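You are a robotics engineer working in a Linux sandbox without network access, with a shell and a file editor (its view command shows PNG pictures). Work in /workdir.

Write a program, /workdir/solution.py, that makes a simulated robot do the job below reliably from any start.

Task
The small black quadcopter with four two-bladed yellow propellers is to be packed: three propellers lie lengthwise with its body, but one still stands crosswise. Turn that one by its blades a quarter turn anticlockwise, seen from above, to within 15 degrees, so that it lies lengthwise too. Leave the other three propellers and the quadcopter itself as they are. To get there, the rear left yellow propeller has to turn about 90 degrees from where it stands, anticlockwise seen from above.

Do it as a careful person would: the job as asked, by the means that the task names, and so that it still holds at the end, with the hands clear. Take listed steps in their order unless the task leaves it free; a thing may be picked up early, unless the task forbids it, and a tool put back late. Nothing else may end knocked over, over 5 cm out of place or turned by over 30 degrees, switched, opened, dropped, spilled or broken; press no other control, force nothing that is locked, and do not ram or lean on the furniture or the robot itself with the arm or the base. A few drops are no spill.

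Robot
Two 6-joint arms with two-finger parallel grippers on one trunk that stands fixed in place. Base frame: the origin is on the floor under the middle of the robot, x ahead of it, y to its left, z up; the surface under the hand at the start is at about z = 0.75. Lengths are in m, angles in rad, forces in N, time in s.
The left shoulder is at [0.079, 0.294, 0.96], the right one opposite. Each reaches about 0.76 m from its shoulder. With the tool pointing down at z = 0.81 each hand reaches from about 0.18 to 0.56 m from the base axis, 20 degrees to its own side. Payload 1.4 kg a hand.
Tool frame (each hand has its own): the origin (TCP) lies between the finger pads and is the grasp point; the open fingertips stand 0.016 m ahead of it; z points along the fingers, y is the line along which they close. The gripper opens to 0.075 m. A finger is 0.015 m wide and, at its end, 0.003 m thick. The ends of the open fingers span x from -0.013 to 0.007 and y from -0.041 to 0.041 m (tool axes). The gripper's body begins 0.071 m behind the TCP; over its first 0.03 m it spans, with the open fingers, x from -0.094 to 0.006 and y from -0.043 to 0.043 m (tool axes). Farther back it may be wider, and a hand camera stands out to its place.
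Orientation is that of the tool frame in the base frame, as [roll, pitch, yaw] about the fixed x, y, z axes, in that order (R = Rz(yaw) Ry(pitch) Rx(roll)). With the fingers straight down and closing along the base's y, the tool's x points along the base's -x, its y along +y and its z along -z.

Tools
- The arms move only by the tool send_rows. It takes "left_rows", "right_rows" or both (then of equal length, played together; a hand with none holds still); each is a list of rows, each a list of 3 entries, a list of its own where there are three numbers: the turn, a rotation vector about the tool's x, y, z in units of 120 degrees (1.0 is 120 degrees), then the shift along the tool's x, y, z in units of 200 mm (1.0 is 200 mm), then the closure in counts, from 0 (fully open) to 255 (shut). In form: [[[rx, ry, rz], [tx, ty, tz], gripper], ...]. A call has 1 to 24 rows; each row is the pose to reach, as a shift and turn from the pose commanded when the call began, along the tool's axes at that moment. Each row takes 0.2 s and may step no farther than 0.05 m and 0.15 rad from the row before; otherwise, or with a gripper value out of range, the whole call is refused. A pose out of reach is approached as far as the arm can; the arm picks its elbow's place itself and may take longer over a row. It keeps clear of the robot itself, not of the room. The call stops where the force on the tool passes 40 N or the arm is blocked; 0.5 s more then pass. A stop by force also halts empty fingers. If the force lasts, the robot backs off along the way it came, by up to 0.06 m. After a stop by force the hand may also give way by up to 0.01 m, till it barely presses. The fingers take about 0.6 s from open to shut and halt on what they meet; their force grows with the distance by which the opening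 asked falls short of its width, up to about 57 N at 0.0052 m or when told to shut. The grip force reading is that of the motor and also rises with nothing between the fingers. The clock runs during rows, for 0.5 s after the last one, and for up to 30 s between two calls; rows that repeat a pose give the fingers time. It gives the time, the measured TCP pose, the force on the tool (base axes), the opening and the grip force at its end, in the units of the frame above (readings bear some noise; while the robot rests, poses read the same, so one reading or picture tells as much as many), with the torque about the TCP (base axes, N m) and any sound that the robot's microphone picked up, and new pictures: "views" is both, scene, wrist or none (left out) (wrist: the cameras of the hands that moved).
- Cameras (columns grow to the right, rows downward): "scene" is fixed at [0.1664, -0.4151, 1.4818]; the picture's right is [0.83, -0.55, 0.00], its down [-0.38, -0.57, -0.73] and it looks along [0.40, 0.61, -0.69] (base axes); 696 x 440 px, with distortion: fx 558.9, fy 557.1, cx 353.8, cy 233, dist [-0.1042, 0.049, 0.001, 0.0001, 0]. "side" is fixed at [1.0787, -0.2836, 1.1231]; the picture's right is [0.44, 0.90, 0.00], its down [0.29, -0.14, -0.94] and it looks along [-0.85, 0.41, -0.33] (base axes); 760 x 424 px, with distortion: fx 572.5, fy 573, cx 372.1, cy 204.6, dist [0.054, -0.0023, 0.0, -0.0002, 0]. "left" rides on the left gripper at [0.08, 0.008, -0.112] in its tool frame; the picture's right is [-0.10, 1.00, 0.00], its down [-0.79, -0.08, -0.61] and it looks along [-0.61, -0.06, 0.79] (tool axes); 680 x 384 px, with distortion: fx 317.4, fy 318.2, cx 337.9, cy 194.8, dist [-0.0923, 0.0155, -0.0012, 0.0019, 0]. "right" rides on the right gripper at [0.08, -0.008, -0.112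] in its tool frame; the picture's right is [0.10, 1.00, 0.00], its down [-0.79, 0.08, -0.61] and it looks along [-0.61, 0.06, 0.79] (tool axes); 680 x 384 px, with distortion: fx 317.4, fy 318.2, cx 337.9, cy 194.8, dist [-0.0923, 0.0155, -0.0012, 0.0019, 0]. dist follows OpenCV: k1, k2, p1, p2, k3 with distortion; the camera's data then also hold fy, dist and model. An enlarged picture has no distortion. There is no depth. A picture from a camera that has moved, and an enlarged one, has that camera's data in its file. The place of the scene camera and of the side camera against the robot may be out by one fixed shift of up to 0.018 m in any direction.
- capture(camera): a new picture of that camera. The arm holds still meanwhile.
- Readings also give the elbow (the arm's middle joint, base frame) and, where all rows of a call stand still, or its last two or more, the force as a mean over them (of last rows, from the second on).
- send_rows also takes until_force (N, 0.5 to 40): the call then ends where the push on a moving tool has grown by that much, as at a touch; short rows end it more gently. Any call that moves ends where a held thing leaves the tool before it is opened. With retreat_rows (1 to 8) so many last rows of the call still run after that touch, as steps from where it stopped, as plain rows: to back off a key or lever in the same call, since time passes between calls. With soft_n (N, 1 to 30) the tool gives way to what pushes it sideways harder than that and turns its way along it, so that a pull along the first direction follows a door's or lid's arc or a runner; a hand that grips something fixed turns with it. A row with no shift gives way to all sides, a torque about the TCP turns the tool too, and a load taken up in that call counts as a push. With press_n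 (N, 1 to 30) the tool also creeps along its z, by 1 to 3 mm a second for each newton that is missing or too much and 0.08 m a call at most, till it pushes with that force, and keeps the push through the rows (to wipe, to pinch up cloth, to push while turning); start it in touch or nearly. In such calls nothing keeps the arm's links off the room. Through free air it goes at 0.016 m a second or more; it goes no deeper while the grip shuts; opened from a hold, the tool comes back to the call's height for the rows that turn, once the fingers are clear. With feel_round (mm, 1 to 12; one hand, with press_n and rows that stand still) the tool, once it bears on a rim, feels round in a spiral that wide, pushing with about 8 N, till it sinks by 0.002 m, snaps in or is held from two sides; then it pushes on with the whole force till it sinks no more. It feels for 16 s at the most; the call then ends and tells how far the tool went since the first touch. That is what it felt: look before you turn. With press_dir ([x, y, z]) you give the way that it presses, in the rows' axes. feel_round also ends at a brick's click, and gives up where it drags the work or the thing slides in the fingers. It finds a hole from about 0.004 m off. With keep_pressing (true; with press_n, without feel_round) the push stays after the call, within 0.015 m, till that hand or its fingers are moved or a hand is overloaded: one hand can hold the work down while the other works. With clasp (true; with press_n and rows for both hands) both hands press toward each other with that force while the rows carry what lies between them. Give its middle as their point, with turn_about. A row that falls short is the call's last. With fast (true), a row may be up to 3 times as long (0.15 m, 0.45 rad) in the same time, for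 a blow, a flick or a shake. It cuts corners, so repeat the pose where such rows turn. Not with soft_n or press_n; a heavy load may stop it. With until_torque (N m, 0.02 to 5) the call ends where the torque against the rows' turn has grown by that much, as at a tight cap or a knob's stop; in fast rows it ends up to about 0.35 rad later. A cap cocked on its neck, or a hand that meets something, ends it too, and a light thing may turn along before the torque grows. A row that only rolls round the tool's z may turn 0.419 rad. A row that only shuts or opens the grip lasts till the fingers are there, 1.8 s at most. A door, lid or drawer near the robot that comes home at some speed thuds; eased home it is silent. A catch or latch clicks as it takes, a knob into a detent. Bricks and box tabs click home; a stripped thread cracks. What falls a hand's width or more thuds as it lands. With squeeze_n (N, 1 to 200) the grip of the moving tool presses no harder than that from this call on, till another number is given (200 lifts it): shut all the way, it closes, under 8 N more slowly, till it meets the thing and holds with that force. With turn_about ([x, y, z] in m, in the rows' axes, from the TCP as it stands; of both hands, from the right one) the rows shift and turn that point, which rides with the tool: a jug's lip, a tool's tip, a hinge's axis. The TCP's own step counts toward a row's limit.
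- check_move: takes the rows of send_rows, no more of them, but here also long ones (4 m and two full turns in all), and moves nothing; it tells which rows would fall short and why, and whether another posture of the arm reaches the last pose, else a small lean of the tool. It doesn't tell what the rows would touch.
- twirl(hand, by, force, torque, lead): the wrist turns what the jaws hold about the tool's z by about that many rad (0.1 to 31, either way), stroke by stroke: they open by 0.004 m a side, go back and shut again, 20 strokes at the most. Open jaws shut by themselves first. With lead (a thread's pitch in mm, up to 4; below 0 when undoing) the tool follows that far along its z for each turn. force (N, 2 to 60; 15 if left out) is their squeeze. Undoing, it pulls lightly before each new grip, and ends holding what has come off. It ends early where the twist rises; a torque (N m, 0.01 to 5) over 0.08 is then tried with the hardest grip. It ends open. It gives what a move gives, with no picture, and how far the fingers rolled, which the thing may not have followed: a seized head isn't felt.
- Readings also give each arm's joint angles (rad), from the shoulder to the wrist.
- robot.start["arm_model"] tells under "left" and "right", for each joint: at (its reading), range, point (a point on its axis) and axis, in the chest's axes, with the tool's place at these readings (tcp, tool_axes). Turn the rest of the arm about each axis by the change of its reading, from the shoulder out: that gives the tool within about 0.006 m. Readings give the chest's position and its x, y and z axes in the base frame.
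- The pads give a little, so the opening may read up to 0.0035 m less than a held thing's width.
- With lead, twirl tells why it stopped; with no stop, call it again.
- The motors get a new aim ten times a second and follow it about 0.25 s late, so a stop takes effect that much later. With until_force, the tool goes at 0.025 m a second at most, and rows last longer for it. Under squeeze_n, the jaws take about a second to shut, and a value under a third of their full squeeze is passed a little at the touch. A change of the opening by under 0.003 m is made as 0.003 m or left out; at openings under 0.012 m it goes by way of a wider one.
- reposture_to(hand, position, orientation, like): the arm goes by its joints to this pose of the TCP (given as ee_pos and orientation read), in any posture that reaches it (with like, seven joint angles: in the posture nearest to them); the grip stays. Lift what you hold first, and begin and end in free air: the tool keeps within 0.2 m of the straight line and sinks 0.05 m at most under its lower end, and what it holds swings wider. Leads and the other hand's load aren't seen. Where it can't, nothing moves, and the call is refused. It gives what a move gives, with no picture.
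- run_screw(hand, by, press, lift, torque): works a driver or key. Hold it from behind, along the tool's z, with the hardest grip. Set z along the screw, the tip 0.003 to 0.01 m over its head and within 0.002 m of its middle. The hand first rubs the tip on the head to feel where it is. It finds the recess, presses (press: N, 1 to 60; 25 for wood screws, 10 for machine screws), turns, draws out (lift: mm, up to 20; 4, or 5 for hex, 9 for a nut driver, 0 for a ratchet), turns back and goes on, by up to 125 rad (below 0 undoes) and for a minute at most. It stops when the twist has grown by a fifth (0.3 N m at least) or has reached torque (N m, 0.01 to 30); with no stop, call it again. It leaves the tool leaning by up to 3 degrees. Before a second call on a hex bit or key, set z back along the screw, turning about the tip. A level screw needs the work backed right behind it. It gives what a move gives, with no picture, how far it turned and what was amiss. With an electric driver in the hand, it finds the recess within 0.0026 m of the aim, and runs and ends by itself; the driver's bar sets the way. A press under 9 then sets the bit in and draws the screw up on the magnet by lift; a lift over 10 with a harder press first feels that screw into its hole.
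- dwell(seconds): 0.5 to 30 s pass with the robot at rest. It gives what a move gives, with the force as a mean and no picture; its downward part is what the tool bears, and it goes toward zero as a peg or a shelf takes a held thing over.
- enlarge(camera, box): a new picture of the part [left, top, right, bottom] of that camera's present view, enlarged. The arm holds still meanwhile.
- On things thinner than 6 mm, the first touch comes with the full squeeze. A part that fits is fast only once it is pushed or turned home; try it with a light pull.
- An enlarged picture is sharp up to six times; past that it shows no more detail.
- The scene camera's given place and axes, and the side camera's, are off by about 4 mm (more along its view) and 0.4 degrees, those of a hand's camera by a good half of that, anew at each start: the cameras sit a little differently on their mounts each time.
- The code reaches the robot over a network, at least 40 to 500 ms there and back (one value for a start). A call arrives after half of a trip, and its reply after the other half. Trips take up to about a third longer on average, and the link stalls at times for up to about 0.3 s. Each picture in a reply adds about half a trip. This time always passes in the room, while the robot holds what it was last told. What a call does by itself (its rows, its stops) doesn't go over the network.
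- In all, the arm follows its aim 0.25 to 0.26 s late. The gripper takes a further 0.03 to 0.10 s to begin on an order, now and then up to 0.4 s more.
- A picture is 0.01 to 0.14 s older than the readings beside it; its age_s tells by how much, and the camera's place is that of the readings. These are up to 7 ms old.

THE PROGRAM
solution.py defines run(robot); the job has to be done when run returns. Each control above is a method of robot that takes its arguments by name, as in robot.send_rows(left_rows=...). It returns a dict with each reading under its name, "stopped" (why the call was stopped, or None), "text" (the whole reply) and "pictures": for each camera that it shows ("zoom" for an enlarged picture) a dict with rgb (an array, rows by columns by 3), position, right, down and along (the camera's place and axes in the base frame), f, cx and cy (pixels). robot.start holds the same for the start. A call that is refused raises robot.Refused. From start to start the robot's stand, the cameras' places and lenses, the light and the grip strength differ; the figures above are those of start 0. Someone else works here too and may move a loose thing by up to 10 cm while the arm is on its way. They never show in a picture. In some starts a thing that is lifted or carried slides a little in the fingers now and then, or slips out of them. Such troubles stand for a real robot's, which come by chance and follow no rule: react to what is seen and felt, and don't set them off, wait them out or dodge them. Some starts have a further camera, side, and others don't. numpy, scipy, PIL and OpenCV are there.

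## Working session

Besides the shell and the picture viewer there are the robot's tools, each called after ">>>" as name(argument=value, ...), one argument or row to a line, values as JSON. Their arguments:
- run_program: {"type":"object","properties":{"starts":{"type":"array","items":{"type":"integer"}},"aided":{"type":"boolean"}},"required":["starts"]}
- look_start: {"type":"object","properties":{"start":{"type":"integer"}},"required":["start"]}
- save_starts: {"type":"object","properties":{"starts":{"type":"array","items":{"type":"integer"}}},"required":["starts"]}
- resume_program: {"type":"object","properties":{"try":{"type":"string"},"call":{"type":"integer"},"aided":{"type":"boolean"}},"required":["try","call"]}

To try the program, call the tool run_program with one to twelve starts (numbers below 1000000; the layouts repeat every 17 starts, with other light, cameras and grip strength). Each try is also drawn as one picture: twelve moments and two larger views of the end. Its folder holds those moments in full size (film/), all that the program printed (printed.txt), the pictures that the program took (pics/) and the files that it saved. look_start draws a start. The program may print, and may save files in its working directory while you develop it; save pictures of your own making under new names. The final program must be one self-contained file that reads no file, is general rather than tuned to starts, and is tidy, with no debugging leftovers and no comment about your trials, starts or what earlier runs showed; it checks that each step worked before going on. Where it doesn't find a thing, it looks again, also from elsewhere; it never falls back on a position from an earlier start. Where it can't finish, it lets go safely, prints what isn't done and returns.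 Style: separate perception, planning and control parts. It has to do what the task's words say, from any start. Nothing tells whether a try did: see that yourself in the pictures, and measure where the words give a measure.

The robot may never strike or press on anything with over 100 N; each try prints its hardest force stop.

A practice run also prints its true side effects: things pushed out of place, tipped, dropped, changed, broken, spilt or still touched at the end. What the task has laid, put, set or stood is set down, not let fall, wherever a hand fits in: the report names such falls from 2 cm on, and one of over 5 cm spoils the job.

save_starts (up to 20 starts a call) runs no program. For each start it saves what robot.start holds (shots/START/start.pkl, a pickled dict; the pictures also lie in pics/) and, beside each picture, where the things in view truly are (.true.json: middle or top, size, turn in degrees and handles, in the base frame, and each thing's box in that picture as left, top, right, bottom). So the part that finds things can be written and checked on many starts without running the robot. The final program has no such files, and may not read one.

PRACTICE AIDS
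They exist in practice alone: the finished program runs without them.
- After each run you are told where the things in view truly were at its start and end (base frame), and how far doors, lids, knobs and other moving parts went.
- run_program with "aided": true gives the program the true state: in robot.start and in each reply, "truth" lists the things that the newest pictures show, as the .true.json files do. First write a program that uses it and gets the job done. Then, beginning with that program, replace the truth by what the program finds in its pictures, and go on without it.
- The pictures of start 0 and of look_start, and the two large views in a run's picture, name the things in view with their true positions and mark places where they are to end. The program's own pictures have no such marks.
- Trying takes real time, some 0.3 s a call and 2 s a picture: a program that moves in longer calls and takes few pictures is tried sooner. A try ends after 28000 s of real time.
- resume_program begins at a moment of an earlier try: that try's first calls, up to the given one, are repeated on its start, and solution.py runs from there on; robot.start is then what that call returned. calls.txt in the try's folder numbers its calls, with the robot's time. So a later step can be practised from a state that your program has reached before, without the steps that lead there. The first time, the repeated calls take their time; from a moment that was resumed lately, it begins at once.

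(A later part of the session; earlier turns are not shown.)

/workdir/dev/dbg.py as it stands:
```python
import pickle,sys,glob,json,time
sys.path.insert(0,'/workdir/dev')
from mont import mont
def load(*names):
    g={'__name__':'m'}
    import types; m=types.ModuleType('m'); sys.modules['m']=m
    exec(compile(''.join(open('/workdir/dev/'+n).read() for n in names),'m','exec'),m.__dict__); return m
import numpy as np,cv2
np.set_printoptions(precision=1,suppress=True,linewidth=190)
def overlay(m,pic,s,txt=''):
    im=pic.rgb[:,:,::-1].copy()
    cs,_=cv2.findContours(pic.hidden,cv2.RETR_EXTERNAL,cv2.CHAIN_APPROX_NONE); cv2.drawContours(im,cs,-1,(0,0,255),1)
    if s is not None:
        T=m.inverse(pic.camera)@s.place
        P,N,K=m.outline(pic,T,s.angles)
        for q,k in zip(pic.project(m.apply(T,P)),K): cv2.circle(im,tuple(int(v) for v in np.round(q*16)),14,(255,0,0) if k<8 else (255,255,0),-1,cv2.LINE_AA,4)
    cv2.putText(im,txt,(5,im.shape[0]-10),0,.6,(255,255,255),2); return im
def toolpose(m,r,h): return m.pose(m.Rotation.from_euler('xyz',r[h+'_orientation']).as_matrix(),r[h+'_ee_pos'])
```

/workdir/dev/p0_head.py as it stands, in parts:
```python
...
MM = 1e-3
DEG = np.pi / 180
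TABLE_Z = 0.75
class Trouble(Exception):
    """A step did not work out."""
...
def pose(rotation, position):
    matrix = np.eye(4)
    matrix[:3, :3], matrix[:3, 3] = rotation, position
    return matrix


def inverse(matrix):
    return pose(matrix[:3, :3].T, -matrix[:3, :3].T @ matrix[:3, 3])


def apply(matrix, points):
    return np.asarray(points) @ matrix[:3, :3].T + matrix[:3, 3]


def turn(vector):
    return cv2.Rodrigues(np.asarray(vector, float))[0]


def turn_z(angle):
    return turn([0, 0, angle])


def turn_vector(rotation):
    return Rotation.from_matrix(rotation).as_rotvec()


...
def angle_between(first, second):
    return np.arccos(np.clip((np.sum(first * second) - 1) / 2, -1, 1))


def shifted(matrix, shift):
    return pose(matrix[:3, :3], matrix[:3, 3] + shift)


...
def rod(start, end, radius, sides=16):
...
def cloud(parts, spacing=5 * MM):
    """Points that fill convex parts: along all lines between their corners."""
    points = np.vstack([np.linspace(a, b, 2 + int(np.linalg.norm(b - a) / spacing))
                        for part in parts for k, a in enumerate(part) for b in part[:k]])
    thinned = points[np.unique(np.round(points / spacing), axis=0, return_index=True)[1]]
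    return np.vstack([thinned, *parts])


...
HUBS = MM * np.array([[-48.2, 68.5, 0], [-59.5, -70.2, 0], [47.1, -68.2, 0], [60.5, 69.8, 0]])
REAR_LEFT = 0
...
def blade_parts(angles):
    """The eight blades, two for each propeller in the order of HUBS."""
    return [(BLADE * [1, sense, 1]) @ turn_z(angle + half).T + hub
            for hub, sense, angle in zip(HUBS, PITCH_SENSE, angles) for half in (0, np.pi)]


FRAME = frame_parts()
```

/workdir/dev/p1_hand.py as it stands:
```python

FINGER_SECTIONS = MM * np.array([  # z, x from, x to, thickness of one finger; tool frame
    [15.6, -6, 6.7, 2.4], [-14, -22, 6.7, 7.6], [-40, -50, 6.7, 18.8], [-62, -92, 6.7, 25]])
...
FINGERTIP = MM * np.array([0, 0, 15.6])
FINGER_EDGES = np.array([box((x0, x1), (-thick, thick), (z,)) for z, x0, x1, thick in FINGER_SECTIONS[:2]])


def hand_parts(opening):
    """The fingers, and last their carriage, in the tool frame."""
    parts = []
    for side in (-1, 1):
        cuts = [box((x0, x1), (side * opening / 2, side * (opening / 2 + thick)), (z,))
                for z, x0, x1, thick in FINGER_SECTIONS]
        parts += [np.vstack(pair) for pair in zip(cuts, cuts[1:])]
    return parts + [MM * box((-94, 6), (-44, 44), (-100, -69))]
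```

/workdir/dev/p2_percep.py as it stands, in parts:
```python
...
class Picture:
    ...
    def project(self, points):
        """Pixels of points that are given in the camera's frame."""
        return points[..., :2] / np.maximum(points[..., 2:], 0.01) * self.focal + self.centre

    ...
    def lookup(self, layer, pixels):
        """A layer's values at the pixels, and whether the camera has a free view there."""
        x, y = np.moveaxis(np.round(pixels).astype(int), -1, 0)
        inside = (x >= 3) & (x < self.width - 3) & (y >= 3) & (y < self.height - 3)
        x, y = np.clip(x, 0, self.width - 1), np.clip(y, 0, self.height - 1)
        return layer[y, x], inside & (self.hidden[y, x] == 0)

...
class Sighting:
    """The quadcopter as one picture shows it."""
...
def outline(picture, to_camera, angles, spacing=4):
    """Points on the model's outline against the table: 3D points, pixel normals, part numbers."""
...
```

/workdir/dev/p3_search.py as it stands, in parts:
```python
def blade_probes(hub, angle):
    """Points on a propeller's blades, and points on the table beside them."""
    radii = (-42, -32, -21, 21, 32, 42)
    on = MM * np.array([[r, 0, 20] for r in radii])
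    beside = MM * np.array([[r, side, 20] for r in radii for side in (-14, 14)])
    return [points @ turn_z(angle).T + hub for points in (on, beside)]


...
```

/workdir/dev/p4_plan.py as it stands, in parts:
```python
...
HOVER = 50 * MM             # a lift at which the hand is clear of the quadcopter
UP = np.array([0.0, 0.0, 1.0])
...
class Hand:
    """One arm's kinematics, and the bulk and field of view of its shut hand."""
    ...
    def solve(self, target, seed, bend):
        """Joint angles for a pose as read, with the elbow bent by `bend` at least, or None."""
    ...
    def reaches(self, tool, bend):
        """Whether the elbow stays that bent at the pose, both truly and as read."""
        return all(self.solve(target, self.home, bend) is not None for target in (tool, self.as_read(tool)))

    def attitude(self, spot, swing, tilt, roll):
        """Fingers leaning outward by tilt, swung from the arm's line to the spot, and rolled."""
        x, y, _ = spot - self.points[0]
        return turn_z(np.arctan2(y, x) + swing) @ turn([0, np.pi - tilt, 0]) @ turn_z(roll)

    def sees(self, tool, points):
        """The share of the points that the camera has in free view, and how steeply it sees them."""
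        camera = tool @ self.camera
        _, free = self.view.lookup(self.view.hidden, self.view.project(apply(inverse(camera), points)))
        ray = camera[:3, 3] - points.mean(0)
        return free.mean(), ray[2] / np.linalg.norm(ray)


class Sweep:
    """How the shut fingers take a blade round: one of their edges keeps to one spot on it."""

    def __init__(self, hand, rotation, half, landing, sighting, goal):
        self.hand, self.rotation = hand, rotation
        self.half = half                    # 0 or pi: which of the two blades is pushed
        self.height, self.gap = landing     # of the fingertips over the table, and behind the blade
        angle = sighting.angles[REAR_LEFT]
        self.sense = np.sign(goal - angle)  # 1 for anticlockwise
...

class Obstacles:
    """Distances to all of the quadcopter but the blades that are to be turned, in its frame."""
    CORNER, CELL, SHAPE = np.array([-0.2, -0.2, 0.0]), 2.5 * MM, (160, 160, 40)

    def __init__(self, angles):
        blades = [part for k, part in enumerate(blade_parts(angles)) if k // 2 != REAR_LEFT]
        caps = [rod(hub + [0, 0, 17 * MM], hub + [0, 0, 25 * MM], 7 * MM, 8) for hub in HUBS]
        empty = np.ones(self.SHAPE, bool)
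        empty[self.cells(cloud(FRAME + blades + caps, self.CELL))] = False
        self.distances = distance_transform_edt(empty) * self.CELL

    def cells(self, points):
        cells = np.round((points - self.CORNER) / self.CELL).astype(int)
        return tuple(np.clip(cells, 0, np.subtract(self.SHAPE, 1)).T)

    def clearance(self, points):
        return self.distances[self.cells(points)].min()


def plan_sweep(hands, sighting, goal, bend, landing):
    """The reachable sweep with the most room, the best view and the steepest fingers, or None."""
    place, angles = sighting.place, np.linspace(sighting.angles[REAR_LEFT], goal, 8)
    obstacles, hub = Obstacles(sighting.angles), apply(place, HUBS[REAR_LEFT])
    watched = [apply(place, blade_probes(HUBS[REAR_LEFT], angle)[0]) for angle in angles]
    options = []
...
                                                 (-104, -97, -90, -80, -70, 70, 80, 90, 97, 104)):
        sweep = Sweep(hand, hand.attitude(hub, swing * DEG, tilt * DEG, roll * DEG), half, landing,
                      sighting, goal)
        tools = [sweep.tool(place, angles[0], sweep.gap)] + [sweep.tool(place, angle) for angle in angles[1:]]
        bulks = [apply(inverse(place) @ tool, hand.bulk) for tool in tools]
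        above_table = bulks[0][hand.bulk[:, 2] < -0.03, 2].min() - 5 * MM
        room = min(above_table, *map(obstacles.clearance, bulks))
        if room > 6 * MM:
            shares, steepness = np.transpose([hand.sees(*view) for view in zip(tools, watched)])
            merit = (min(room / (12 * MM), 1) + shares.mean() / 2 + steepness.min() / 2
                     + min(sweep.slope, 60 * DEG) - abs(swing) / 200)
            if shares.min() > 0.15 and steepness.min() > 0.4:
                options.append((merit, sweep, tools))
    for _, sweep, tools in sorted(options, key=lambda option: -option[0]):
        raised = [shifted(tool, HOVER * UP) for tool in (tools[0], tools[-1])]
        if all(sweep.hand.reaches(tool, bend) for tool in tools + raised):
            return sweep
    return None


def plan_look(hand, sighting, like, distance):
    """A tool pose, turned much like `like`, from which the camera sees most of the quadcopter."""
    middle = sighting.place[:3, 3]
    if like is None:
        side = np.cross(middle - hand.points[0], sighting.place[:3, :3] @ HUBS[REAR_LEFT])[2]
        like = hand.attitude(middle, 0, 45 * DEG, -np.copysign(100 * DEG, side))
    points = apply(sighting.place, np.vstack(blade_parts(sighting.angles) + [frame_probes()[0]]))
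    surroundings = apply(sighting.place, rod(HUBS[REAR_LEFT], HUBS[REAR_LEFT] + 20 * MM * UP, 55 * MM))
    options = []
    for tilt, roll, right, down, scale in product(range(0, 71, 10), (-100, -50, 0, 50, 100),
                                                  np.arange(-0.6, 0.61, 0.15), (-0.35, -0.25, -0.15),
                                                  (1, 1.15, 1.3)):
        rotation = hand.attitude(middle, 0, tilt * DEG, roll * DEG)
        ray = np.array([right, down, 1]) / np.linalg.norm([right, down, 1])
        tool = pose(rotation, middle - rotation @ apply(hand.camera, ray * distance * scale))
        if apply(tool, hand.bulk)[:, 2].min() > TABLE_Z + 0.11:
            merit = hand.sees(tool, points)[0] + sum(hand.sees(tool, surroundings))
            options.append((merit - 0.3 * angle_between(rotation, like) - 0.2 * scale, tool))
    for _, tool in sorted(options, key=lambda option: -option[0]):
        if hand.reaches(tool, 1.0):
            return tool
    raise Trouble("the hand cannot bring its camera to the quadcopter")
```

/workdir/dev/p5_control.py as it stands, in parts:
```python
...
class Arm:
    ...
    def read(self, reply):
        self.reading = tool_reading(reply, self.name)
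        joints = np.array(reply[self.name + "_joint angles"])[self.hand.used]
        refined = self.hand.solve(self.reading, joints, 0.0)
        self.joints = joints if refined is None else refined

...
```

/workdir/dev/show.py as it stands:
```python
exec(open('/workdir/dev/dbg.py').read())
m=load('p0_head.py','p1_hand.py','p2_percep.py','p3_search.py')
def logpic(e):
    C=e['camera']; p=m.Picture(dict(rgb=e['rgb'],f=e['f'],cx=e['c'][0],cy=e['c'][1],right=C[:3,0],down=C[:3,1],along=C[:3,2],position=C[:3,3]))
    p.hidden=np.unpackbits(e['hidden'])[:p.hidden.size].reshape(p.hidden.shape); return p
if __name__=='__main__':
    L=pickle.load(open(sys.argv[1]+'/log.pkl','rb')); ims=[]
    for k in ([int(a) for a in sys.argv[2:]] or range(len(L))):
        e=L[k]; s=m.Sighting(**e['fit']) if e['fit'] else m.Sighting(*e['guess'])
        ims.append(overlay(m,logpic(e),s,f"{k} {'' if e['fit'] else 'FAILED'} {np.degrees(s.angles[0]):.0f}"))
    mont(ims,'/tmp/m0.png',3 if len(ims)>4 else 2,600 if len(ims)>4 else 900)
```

View /tmp/m0.png

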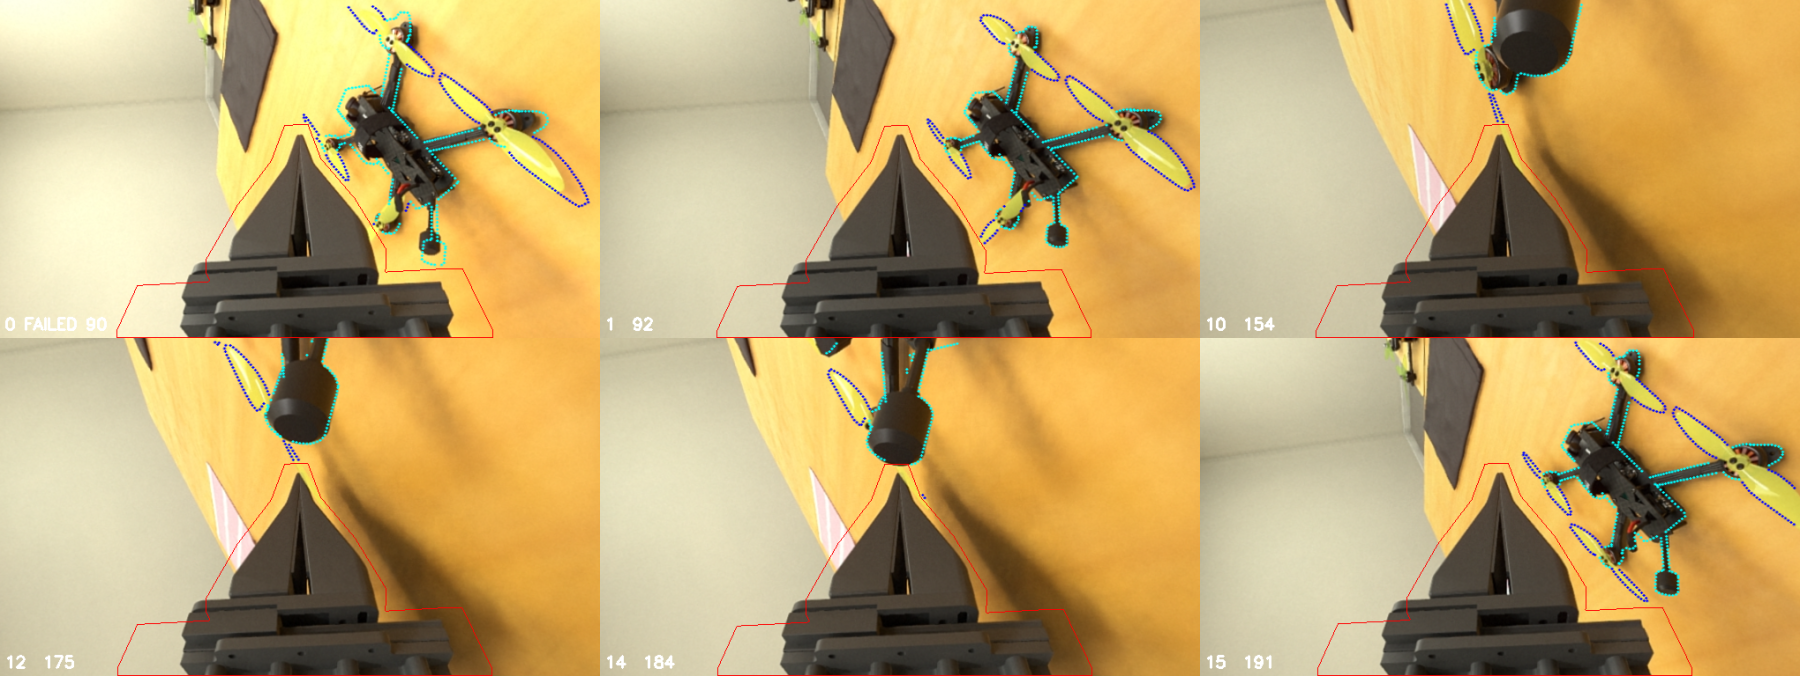

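```bash
cd /workdir; python - <<'EOF'
s=open('/workdir/dev/p4_plan.py').read()
a=s.index('    def sees('); b=s.index('class Sweep')
s=s[:a].rstrip('\n')+'\n\n\n'+s[b:]
a=s.index('class Obstacles'); b=s.index('def plan_look')
s=s[:a]+'''class Obstacles:
    """Distances to all of the quadcopter but the blades that are to be turned."""
    CORNER, CELL, SHAPE = np.array([-0.2, -0.2, 0.0]), 2.5 * MM, (160, 160, 40)

    def __init__(self, sighting):
        blades = [part for k, part in enumerate(blade_parts(sighting.angles)) if k // 2 != REAR_LEFT]
        caps = [rod(hub + 17 * MM * UP, hub + 25 * MM * UP, 7 * MM, 8) for hub in HUBS]
        empty = np.ones(self.SHAPE, bool)
        empty[self.cells(cloud(FRAME + blades + caps, self.CELL))] = False
        self.distances = distance_transform_edt(empty) * self.CELL
        self.inward = inverse(sighting.place)

    def cells(self, points):
        cells = np.round((points - self.CORNER) / self.CELL).astype(int)
        return tuple(np.moveaxis(np.clip(cells, 0, np.subtract(self.SHAPE, 1)), -1, 0))

    def room(self, hand, tool):
        """The hand's clearance from the quadcopter, or that of its body from the table if less."""
        bulk = apply(self.inward @ tool, hand.bulk)
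        return min(self.distances[self.cells(bulk)].min(), bulk[hand.bulk[:, 2] < -0.03, 2].min() - 8 * MM)

    def view(self, hand, tool, points):
        """The share of these points on the quadcopter that the camera sees, and how steeply."""
        camera = self.inward @ tool @ hand.camera
        _, free = hand.view.lookup(hand.view.hidden, hand.view.project(apply(inverse(camera), points)))
        rays = (camera[:3, 3] - points) / np.linalg.norm(camera[:3, 3] - points, axis=1, keepdims=True)
        passed = points + rays * np.arange(20, 110, 4)[:, None, None] * MM
        return (free & (self.distances[self.cells(passed)].min(0) > 2 * MM)).mean(), rays[:, 2].mean()


def plan_sweep(hands, sighting, goal, bend, landing):
    """The reachable sweep with the most room, the best view and the steepest fingers, or None."""
    place, angles = sighting.place, np.linspace(sighting.angles[REAR_LEFT], goal, 8)
    obstacles, hub = Obstacles(sighting), apply(place, HUBS[REAR_LEFT])
    watched = [blade_probes(HUBS[REAR_LEFT], angle)[0] for angle in angles]
    options = []
    for hand, half, swing, tilt, roll in product(hands, (0, np.pi), (0, -15, 12, 24, -35, 40), range(20, 63, 2),
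                                                 (-104, -97, -90, -80, -70, 70, 80, 90, 97, 104)):
        sweep = Sweep(hand, hand.attitude(hub, swing * DEG, tilt * DEG, roll * DEG), half, landing,
                      sighting, goal)
        tools = [sweep.tool(place, angles[0], sweep.gap)] + [sweep.tool(place, angle) for angle in angles[1:]]
        if all(obstacles.room(hand, tool) > 6 * MM for tool in tools):
            room = min(obstacles.room(hand, tool) for tool in tools)
            shares, steepness = np.transpose([obstacles.view(hand, *pair) for pair in zip(tools, watched)])
            merit = (min(room / (12 * MM), 1) + (shares.mean() + shares[-1] + steepness.min()) / 2
                     + min(sweep.slope, 50 * DEG) - abs(swing) / 200)
            if shares.min() > 0.3 and steepness.min() > 0.4:
                options.append((merit, sweep, tools))
    for _, sweep, tools in sorted(options, key=lambda option: -option[0]):
        raised = [shifted(tool, HOVER * UP) for tool in (tools[0], tools[-1])]
        if all(sweep.hand.reaches(tool, bend) for tool in tools + raised):
            return sweep
    return None


'''+s[b:]
a=s.index('def plan_look')
s=s[:a]+'''def plan_look(hand, sighting, like, distance):
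    """A tool pose, turned much like `like`, from which the camera sees most of the quadcopter."""
    middle = sighting.place[:3, 3]
    if like is None:
        side = np.cross(middle - hand.points[0], sighting.place[:3, :3] @ HUBS[REAR_LEFT])[2]
        like = hand.attitude(middle, 0, 45 * DEG, -np.copysign(90 * DEG, side))
    obstacles, blades = Obstacles(sighting), np.vstack(blade_parts(sighting.angles))
    surroundings = rod(HUBS[REAR_LEFT], HUBS[REAR_LEFT] + 20 * MM * UP, 60 * MM)
    options = []
    for tilt, roll, right, down, scale in product(range(0, 71, 10), (-90, -45, 0, 45, 90),
                                                  np.arange(-0.6, 0.61, 0.15), (-0.35, -0.25, -0.15),
                                                  (1, 1.15, 1.3)):
        rotation = hand.attitude(middle, 0, tilt * DEG, roll * DEG)
        ray = np.array([right, down, 1]) / np.linalg.norm([right, down, 1])
        tool = pose(rotation, middle - rotation @ apply(hand.camera, ray * distance * scale))
        if apply(tool, hand.bulk)[:, 2].min() > TABLE_Z + 0.11:
            merit = obstacles.view(hand, tool, blades)[0] + sum(obstacles.view(hand, tool, surroundings))
            options.append((merit - 0.15 * angle_between(rotation, like) - 0.2 * scale, tool))
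    for _, tool in sorted(options, key=lambda option: -option[0]):
        if hand.reaches(tool, 1.0):
            return tool
    raise Trouble("the hand cannot bring its camera to the quadcopter")


'''
open('/workdir/dev/p4_plan.py','w').write(s)
EOF
cat > /tmp/t.py <<'EOF'
exec(open('/workdir/dev/dbg.py').read())
m=load('p0_head.py','p1_hand.py','p2_percep.py','p3_search.py','p4_plan.py')
st=pickle.load(open('shots/0/start.pkl','rb')); H=[m.Hand(st,h) for h in('left','right')]
def desc(h,R):
    z=R[:,2]; tilt=np.arccos(-z[2]); hd=np.arctan2(z[1],z[0]); R0=m.turn_z(hd)@m.turn([0,np.pi-tilt,0]); roll=m.turn_vector(R0.T@R)[2]; return 'hd %.0f tilt %.0f roll %.0f'%tuple(np.degrees([hd,tilt,roll]))
cases=(('nom',[0,0,0],[0,0,0]),('6',[-4.4,0,0],[14,-5,-12]),('B+',[-2,-6,0],[18,-7,-10]))
def show(tag,D,a,b,bend,land):
      s=m.Sighting(D,np.radians([a,0,0,0]))
      t=time.time(); sw=m.plan_sweep(H[:1],s,np.radians(b),bend,np.array(land)/1000); t1=time.time()
      if sw is None: print(tag,a,b,land,'NONE'); return
      O=m.Obstacles(s); A=np.radians(np.linspace(a,b,5)); T=[sw.tool(D,b,g) for b,g in zip(A,[sw.gap,0,0,0,0])]
      print(tag,a,b,land,desc(sw.hand,sw.rotation),'half %.0f slope %.0f'%(sw.half,np.degrees(sw.slope)),'room %.0f'%(1000*min(O.room(sw.hand,t) for t in T)),'sees',[int(6*O.view(sw.hand,t,m.blade_probes(m.HUBS[0],x)[0])[0]+.5) for t,x in zip(T,A)],'%.1f s'%(t1-t)); return 1
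if __name__=='__main__':
 for lay,xy,cs in (('far',(.6788,-.0405),cases),('mid',(.6435,-.076),cases[:2]),('near',(.6078,-.0405),cases[:1])):
  for nm,rot,off in cs:
    H[0].skew=m.turn(np.radians(rot)); D=m.pose(m.turn_z(-np.pi/4),np.array([*xy,.75])+np.array(off)/1000); tag=lay+' '+nm
    show(tag,D,93,181,.7,(13,9))
    for bend,land in ((.7,(14.5,9)),(.65,(16,6)),(.6,(17.5,3)),(.52,(19,0))):
        if show(tag,D,93,137,bend,land): break
    show(tag,D,137,181,.7,(13,9))
    s=m.Sighting(D,np.radians([93,0,0,0])); L=m.plan_look(H[0],s,None,.22); v=H[0].view; K=m.outline(v,m.inverse(L@H[0].camera)@D,s.angles)[2]
    print('    look',desc(H[0],L[:3,:3]),'cam in drone',m.apply(m.inverse(D)@L,H[0].camera[:3,3])*1000,np.bincount(np.minimum(K//2,4)))
EOF
python /tmp/t.py
```

```text
far nom 93 181 (13, 9) NONE
far nom 93 137 (14.5, 9) NONE
far nom 93 137 (16, 6) NONE
far nom 93 137 (17.5, 3) hd -22 tilt 50 roll -90 half 0 slope 27 room 18 sees [4, 2, 2, 2, 2] 4.8 s
far nom 137 181 (13, 9) hd -22 tilt 42 roll -104 half 0 slope 40 room 12 sees [4, 2, 3, 5, 5] 3.6 s
    look hd -29 tilt 70 roll -90 cam in drone [-133.3 -182.7  175. ] [ 15  84  34  34 253]
far 6 93 181 (13, 9) NONE
far 6 93 137 (14.5, 9) NONE
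far 6 93 137 (16, 6) NONE
far 6 93 137 (17.5, 3) NONE
far 6 93 137 (19, 0) hd -22 tilt 54 roll -90 half 0 slope 23 room 18 sees [3, 2, 2, 2, 2] 5.2 s
far 6 137 181 (13, 9) hd -10 tilt 46 roll -104 half 0 slope 31 room 13 sees [3, 2, 2, 3, 5] 4.3 s
    look hd -29 tilt 70 roll -90 cam in drone [-132.7 -183.1  175. ] [ 14  84  35  33 254]
far B+ 93 181 (13, 9) NONE
far B+ 93 137 (14.5, 9) NONE
far B+ 93 137 (16, 6) NONE
far B+ 93 137 (17.5, 3) NONE
far B+ 93 137 (19, 0) NONE
far B+ 137 181 (13, 9) NONE
    look hd -29 tilt 60 roll -90 cam in drone [-117.  -155.4  209.7] [ 21  70  23  34 263]
mid nom 93 181 (13, 9) hd -14 tilt 46 roll -97 half 0 slope 27 room 11 sees [4, 3, 2, 3, 5] 3.4 s
mid nom 93 137 (14.5, 9) hd -2 tilt 48 roll -70 half 0 slope 36 room 13 sees [2, 3, 2, 2, 2] 3.5 s
mid nom 137 181 (13, 9) hd -26 tilt 36 roll -104 half 0 slope 47 room 13 sees [4, 2, 4, 5, 5] 3.0 s
    look hd -33 tilt 50 roll -90 cam in drone [ -90.1 -138.2  233.6] [ 22  62  33  37 292]
mid 6 93 181 (13, 9) NONE
mid 6 93 137 (14.5, 9) NONE
mid 6 93 137 (16, 6) NONE
mid 6 93 137 (17.5, 3) hd -26 tilt 50 roll -90 half 0 slope 27 room 18 sees [4, 2, 2, 2, 2] 4.3 s
mid 6 137 181 (13, 9) hd -26 tilt 42 roll -104 half 0 slope 41 room 12 sees [4, 3, 4, 5, 5] 3.4 s
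    look hd -33 tilt 60 roll -90 cam in drone [-153.6 -154.5  185.3] [ 18  75  19  31 235]
near nom 93 181 (13, 9) hd -25 tilt 34 roll -97 half 0 slope 38 room 13 sees [4, 3, 2, 5, 5] 2.9 s
near nom 93 137 (14.5, 9) hd -25 tilt 36 roll -80 half 0 slope 44 room 16 sees [4, 2, 2, 4, 4] 2.9 s
near nom 137 181 (13, 9) hd -25 tilt 24 roll -104 half 0 slope 58 room 14 sees [4, 3, 4, 5, 5] 2.7 s
    look hd -32 tilt 40 roll -90 cam in drone [ -79.3 -139.4  236.8] [ 20  82  35  23 264]
```

```bash
cd /workdir; python - <<'EOF'
s=open('/workdir/dev/p4_plan.py').read()
s=s.replace('''        passed = points + rays * np.arange(20, 110, 4)[:, None, None] * MM
        return (free & (self.distances[self.cells(passed)].min(0) > 2 * MM)).mean(), rays[:, 2].mean()
''','''        passed = points + rays * np.arange(20, 110, 3)[:, None, None] * MM
        blocked = ((self.distances[self.cells(passed)] == 0) & (passed[..., 2] > 28 * MM)).any(0)
        return (free & ~blocked).mean(), rays[:, 2].mean()
''')
s=s.replace("shares.min() > 0.3","shares.min() > 0.15")
s=s.replace("surroundings = rod(HUBS[REAR_LEFT], HUBS[REAR_LEFT] + 20 * MM * UP, 60 * MM)","surroundings = rod(HUBS[REAR_LEFT] + 18 * MM * UP, HUBS[REAR_LEFT] + 24 * MM * UP, 55 * MM)")
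s=s.replace('''            merit = obstacles.view(hand, tool, blades)[0] + sum(obstacles.view(hand, tool, surroundings))
''','''            share, steepness = obstacles.view(hand, tool, surroundings)
            merit = obstacles.view(hand, tool, blades)[0] + share + 2 * steepness
''')
open('/workdir/dev/p4_plan.py','w').write(s)
EOF
python /tmp/t.py
```

```text
far nom 93 181 (13, 9) NONE
far nom 93 137 (14.5, 9) NONE
far nom 93 137 (16, 6) hd -10 tilt 52 roll -80 half 0 slope 29 room 12 sees [3, 3, 1, 1, 1] 4.4 s
far nom 137 181 (13, 9) hd -22 tilt 42 roll -104 half 0 slope 40 room 12 sees [4, 2, 3, 5, 5] 3.2 s
    look hd -29 tilt 50 roll -90 cam in drone [-109.7 -154.4  214.3] [ 16  81  26  33 242]
far 6 93 181 (13, 9) NONE
far 6 93 137 (14.5, 9) NONE
far 6 93 137 (16, 6) NONE
far 6 93 137 (17.5, 3) hd -22 tilt 60 roll -90 half 0 slope 18 room 8 sees [3, 2, 1, 1, 2] 5.2 s
far 6 137 181 (13, 9) hd -10 tilt 46 roll -104 half 0 slope 31 room 13 sees [3, 2, 2, 3, 5] 3.9 s
    look hd -29 tilt 50 roll -90 cam in drone [-109.2 -154.8  214.3] [ 16  80  26  32 240]
far B+ 93 181 (13, 9) NONE
far B+ 93 137 (14.5, 9) NONE
far B+ 93 137 (16, 6) NONE
far B+ 93 137 (17.5, 3) NONE
far B+ 93 137 (19, 0) NONE
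far B+ 137 181 (13, 9) hd -10 tilt 56 roll -97 half 0 slope 23 room 7 sees [3, 1, 2, 2, 3] 4.8 s
    look hd -29 tilt 60 roll -90 cam in drone [-117.  -155.4  209.7] [ 21  70  23  34 263]
mid nom 93 181 (13, 9) hd -14 tilt 46 roll -97 half 0 slope 27 room 11 sees [4, 3, 2, 3, 5] 3.7 s
mid nom 93 137 (14.5, 9) hd -26 tilt 48 roll -90 half 0 slope 29 room 15 sees [4, 2, 2, 2, 3] 3.5 s
mid nom 137 181 (13, 9) hd -26 tilt 36 roll -104 half 0 slope 47 room 13 sees [4, 2, 4, 5, 5] 3.0 s
    look hd -33 tilt 50 roll -90 cam in drone [ -90.1 -138.2  233.6] [ 22  62  33  37 292]
mid 6 93 181 (13, 9) NONE
mid 6 93 137 (14.5, 9) hd -2 tilt 56 roll -80 half 0 slope 26 room 8 sees [3, 1, 2, 1, 1] 4.1 s
mid 6 137 181 (13, 9) hd -26 tilt 42 roll -104 half 0 slope 41 room 12 sees [4, 3, 4, 5, 5] 3.3 s
    look hd -33 tilt 60 roll -90 cam in drone [ -87.4 -156.3  223. ] [ 19  44  54  39 292]
near nom 93 181 (13, 9) hd -25 tilt 34 roll -97 half 0 slope 38 room 13 sees [4, 3, 2, 5, 5] 2.8 s
near nom 93 137 (14.5, 9) hd -25 tilt 38 roll -70 half 0 slope 43 room 15 sees [4, 1, 2, 4, 5] 2.9 s
near nom 137 181 (13, 9) hd -25 tilt 24 roll -104 half 0 slope 58 room 14 sees [4, 3, 4, 5, 5] 2.7 s
    look hd -32 tilt 50 roll -90 cam in drone [ -46.2 -148.1  240.3] [ 25  43  62  41 314]
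```

```bash
cd /workdir; cat > /tmp/t9.py <<'EOF'
__name__='x'
exec(open('/tmp/t.py').read())
for nm,rot,off in cases:
    H[0].skew=m.turn(np.radians(rot)); D=m.pose(m.turn_z(-np.pi/4),np.array([.6788,-.0405,.75])+np.array(off)/1000); tag='far '+nm
    for b in (111,118,125): show(tag,D,93,b,.7,(15,6))
    for bend,land in ((.7,(14.5,9)),(.65,(16,6)),(.6,(17.5,3)),(.52,(19,0))):
        if show(tag,D,113,150,bend,land): break
H[0].skew=np.eye(3); D=m.pose(m.turn_z(-np.pi/4),[.6788,-.0405,.75]); s=m.Sighting(D,np.radians([93,0,0,0])); O=m.Obstacles(s); h=H[0]
for half,sw,ti,ro in ((0,12,52,-90),(0,12,54,-90),(np.pi,0,36,-90),(np.pi,-15,40,-104),(np.pi,12,36,-104)):
    S=m.Sweep(h,h.attitude(m.apply(D,m.HUBS[0]),*np.radians([sw,ti,ro])),half,(.0145,.009),s,np.radians(137 if half==0 else 115)); A=np.radians(np.linspace(93,137 if half==0 else 115,5)); T=[S.tool(D,b,g) for b,g in zip(A,[S.gap,0,0,0,0])]
    print(half,sw,ti,ro,np.array([O.room(h,t)*1000 for t in T]),np.array([O.view(h,t,m.blade_probes(m.HUBS[0],x)[0]) for t,x in zip(T,A)]).T.round(2).tolist(),h.solve(T[0],h.home,0.3)[2],h.solve(m.shifted(T[0],[0,0,.05]),h.home,0.3)[2])
EOF
python /tmp/t9.py
```

```text
far nom 93 111 (15, 6) hd -37 tilt 44 roll -97 half 3 slope 124 room 6 sees [3, 1, 1, 1, 2] 4.9 s
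far nom 93 118 (15, 6) hd -10 tilt 54 roll -80 half 0 slope 27 room 9 sees [3, 3, 2, 1, 1] 4.3 s
far nom 93 125 (15, 6) hd -10 tilt 54 roll -80 half 0 slope 27 room 9 sees [3, 3, 2, 1, 1] 4.1 s
far nom 113 150 (14.5, 9) hd -22 tilt 50 roll -90 half 0 slope 30 room 14 sees [3, 1, 1, 3, 3] 3.7 s
far 6 93 111 (15, 6) hd -37 tilt 50 roll -104 half 3 slope 130 room 6 sees [2, 1, 1, 1, 1] 5.8 s
far 6 93 118 (15, 6) NONE
far 6 93 125 (15, 6) NONE
far 6 113 150 (14.5, 9) NONE
far 6 113 150 (16, 6) hd -22 tilt 56 roll -90 half 0 slope 24 room 12 sees [2, 1, 1, 2, 3] 4.2 s
far B+ 93 111 (15, 6) NONE
far B+ 93 118 (15, 6) NONE
far B+ 93 125 (15, 6) NONE
far B+ 113 150 (14.5, 9) NONE
far B+ 113 150 (16, 6) NONE
far B+ 113 150 (17.5, 3) hd -10 tilt 56 roll -90 half 0 slope 22 room 17 sees [3, 2, 2, 2, 2] 5.0 s
0 12 52 -90 [5.  3.5 3.5 5.  5. ] [[0.33, 0.0, 0.17, 0.17, 0.17], [0.59, 0.57, 0.55, 0.53, 0.52]] 0.7452642492274018 0.7646556834789643
0 12 54 -90 [2.5 0.  2.5 3.5 4.3] [[0.17, 0.0, 0.0, 0.17, 0.17], [0.57, 0.55, 0.53, 0.51, 0.5]] 0.7962488451917189 0.8238308055382413
3.141592653589793 0 36 -90 [12.2  8.3  7.5  5.6  5. ] [[0.5, 0.0, 0.0, 0.0, 0.17], [0.55, 0.56, 0.56, 0.57, 0.57]] 0.889377333306472 0.8426937251859119
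3.141592653589793 -15 40 -104 [14.6 10.3  7.5  6.1  4.3] [[0.5, 0.33, 0.0, 0.0, 0.0], [0.59, 0.61, 0.61, 0.61, 0.62]] 0.9240502093688512 0.8998544792686112
3.141592653589793 12 36 -104 [0.  0.  0.  2.5 2.5] [[0.67, 1.0, 0.83, 0.5, 0.33], [0.63, 0.63, 0.63, 0.63, 0.63]] 1.0799275130522197 1.0486363513617245
```

```bash
cd /workdir; python dev/show.py runs/010_start0 5 6 7 8 9 11; ls runs/004_start0 runs/004_start0/pics runs/002_start0/pics | tr '\n' ' ' | cut -c1-1500
```

```text
runs/002_start0/pics: 000_left.json 000_left.png 000_right.json 000_right.png 000_scene.json 000_scene.png 000_side.json 000_side.png 001_zoom.json 001_zoom.png 002_left.json 002_left.png 003_left.json 003_left.png 005_left.json 005_left.png 006_left.json 006_left.png 007_left.json 007_left.png 008_zoom.json 008_zoom.png 009_zoom.json 009_zoom.png 010_left.json 010_left.png 012_left.json 012_left.png 013_left.json 013_left.png 015_zoom.json 015_zoom.png 016_zoom.json 016_zoom.png 017_left.json 017_left.png 018_left.json 018_left.png 022_right.json 022_right.png 023_right.json 023_right.png 025_right.json 025_right.png 026_right.json 026_right.png  runs/004_start0: calls.txt film film.png log.pkl pics printed.txt solution.py  runs/004_start0/pics: 000_left.json 000_left.png 000_right.json 000_right.png 000_scene.json 000_scene.png 000_side.json 000_side.png 002_left.json 002_left.png 004_left.json 004_left.png 005_zoom.json 005_zoom.png 006_left.json 006_left.png 007_zoom.json 007_zoom.png 008_left.json 008_left.png 010_zoom.json 010_zoom.png 011_left.json 011_left.png 015_left.json 015_left.png 019_left.json 019_left.png 023_left.json 023_left.png 027_left.json 027_left.png 030_left.json 030_left.png 
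```

View /tmp/m0.png

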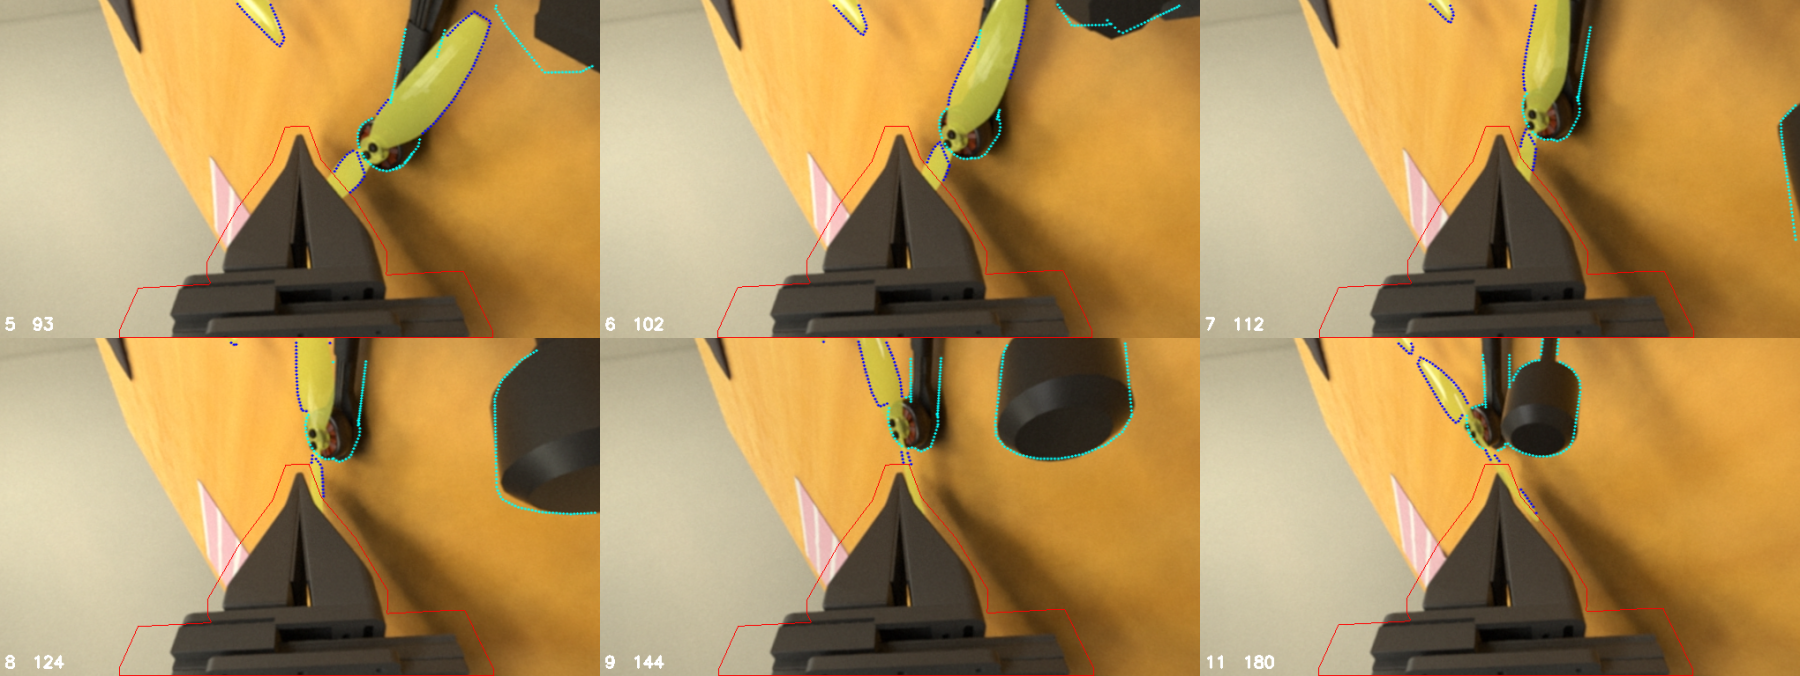

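```bash
cd /workdir; ls dev; cat dev/build.sh; cat dev/p0_head.py dev/p1_hand.py
```

```text
ba.py
ba2.py
build.sh
dbg.py
exp5.py
explore1.py
explore2.py
explore3.py
fingerfit.py
fit0.py
kin.py
model.pkl
mont.py
p0_head.py
p1_hand.py
p2_percep.py
p3_search.py
p4_plan.py
p5_control.py
p9_debug.py
show.py
sum.py
zooms.py
cd /workdir/dev; cat p0_head.py p1_hand.py p2_percep.py p3_search.py p4_plan.py p5_control.py "$@" > ../solution.py; python -c "import ast;ast.parse(open('/workdir/solution.py').read())"
"""Turn the quadcopter's crosswise propeller a quarter turn anticlockwise.

The shut fingertips sweep the outer blade round its motor in short strokes.  The arm's readings are
too coarse for that, so after every stroke a shape model of the quadcopter is fitted to the hand
camera's picture; this gives the fingertip's true place and the propeller's angle.

Frames: poses are 4x4 matrices.  The quadcopter's frame lies on the table midway between the four
motors, x to its nose, y to its left, z up.  Propeller angles count anticlockwise from that x.
"""
from dataclasses import dataclass
from itertools import product

import cv2
import numpy as np
from scipy.ndimage import distance_transform_edt
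from scipy.spatial.transform import Rotation

MM = 1e-3
DEG = np.pi / 180
TABLE_Z = 0.75


class Trouble(Exception):
    """A step did not work out."""


# ----------------------------------------------------------------------------------- geometry

def pose(rotation, position):
    matrix = np.eye(4)
    matrix[:3, :3], matrix[:3, 3] = rotation, position
    return matrix


def inverse(matrix):
    return pose(matrix[:3, :3].T, -matrix[:3, :3].T @ matrix[:3, 3])


def apply(matrix, points):
    return np.asarray(points) @ matrix[:3, :3].T + matrix[:3, 3]


def turn(vector):
    return cv2.Rodrigues(np.asarray(vector, float))[0]


def turn_z(angle):
    return turn([0, 0, angle])


def turn_vector(rotation):
    return Rotation.from_matrix(rotation).as_rotvec()


def turn_about(point, vector):
    return pose(turn(vector), point - turn(vector) @ point)


def angle_between(first, second):
    return np.arccos(np.clip((np.sum(first * second) - 1) / 2, -1, 1))


def shifted(matrix, shift):
    return pose(matrix[:3, :3], matrix[:3, 3] + shift)


def heading(matrix):
    return np.arctan2(matrix[1, 0], matrix[0, 0])


def wrap(angle, period=2 * np.pi):
    return (angle + period / 2) % period - period / 2


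def rod(start, end, radius, sides=16):
    axis = np.subtract(end, start) / np.linalg.norm(np.subtract(end, start))
    u = np.cross(axis, [0, 1, 0])
    u /= np.linalg.norm(u)
    angles = np.arange(sides)[:, None] * 2 * np.pi / sides
    ring = radius * (np.cos(angles) * u + np.sin(angles) * np.cross(axis, u))
    return np.vstack([ring + start, ring + end])


def box(xs, ys, zs):
    return np.array([[x, y, z] for x in xs for y in ys for z in zs], float)


def cloud(parts, spacing=5 * MM):
    """Points that fill convex parts: along all lines between their corners."""
    points = np.vstack([np.linspace(a, b, 2 + int(np.linalg.norm(b - a) / spacing))
                        for part in parts for k, a in enumerate(part) for b in part[:k]])
    thinned = points[np.unique(np.round(points / spacing), axis=0, return_index=True)[1]]
    return np.vstack([thinned, *parts])


def beam(start, end, half_width, zs):
    along = np.subtract(end, start)
    across = np.array([-along[1], along[0]]) * half_width / np.hypot(*along)
    return np.array([[*(p + s * across), z] for p in (start, end) for s in (-1, 1) for z in zs])


# ------------------------------------------------- shapes (corners of convex parts, given in mm)

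HUBS = MM * np.array([[-48.2, 68.5, 0], [-59.5, -70.2, 0], [47.1, -68.2, 0], [60.5, 69.8, 0]])
REAR_LEFT = 0
PITCH_SENSE = (1, -1, 1, -1)
BLADE = MM * np.array([
    [10, 4.9, 22.7], [16, 5.8, 23.3], [24, 5.6, 23.1], [33, 4.9, 22.6], [42, 4.2, 22.0],
    [48, 3.4, 21.8], [50.8, 2.6, 21.7], [50.8, -1.1, 20.5], [48, -2.7, 20.7], [42, -4.9, 20.0],
    [33, -7.0, 19.1], [24, -7.9, 18.3], [16, -7.6, 17.9], [10, -5.9, 18.1]])


def frame_parts():
    """The quadcopter's black parts."""
    arm_roots = [(-19.9, 15.1), (-24.1, -12.7), (23.4, -10.2), (22.1, 10.1)]
    toes = [(-5.2, 8.6), (-5.1, -8.9), (3.2, -8.9), (4.8, 7.8)]
    parts = []
    for hub, root, toe in zip(HUBS[:, :2] / MM, arm_roots, toes):
        parts.append(rod([*hub, 11.4], [*hub, 17.6], 10.1))
        parts.append(beam(root, hub, 3.6, (0.6, 9.8)))
        parts.append(np.vstack([rod([*hub, 5.3], [*hub, 8.9], 8.7),
                                rod([*(hub + toe), 5.3], [*(hub + toe), 8.9], 5.1, 8)]))
    body = box((-61.1, 56.8), (-12.6, 12.0), (1.3, 28.0))
    strap = np.array([[x - 5.5 * np.cos(a), 15.6 * np.cos(a) - 3.8, 26.2 + 26.7 * np.sin(a)]
                      for x in (-7.3, 11.1) for a in np.linspace(0, np.pi, 9)])
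    plug = rod([-54.5, 2, 49.5], [-61, 0, 56.5], 3.8, 8)
    lead = rod([-46, 5, 28], [-54.5, 2, 49.5], 2.5, 8)
    mast = rod([-65.4, -2.5, 24.6], [-89.7, -0.1, 47.7], 1.8, 8)
    antenna = rod([-89.7, -0.1, 47.7], [-97.4, 1.7, 55.9], 6.6)
    return [MM * part for part in parts + [body, strap, plug, lead, mast, antenna]]


def blade_parts(angles):
    """The eight blades, two for each propeller in the order of HUBS."""
    return [(BLADE * [1, sense, 1]) @ turn_z(angle + half).T + hub
            for hub, sense, angle in zip(HUBS, PITCH_SENSE, angles) for half in (0, np.pi)]


FRAME = frame_parts()


FINGER_SECTIONS = MM * np.array([  # z, x from, x to, thickness of one finger; tool frame
    [15.6, -6, 6.7, 2.4], [-14, -22, 6.7, 7.6], [-40, -50, 6.7, 18.8], [-62, -92, 6.7, 25]])
SHUT_GIVE = 0.6 * MM        # shut fingers press this far into each other
FINGERTIP = MM * np.array([0, 0, 15.6])
FINGER_EDGES = np.array([box((x0, x1), (-thick, thick), (z,)) for z, x0, x1, thick in FINGER_SECTIONS[:2]])


def hand_parts(opening):
    """The fingers, and last their carriage, in the tool frame."""
    parts = []
    for side in (-1, 1):
        cuts = [box((x0, x1), (side * opening / 2, side * (opening / 2 + thick)), (z,))
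                for z, x0, x1, thick in FINGER_SECTIONS]
        parts += [np.vstack(pair) for pair in zip(cuts, cuts[1:])]
    return parts + [MM * box((-94, 6), (-44, 44), (-100, -69))]
```

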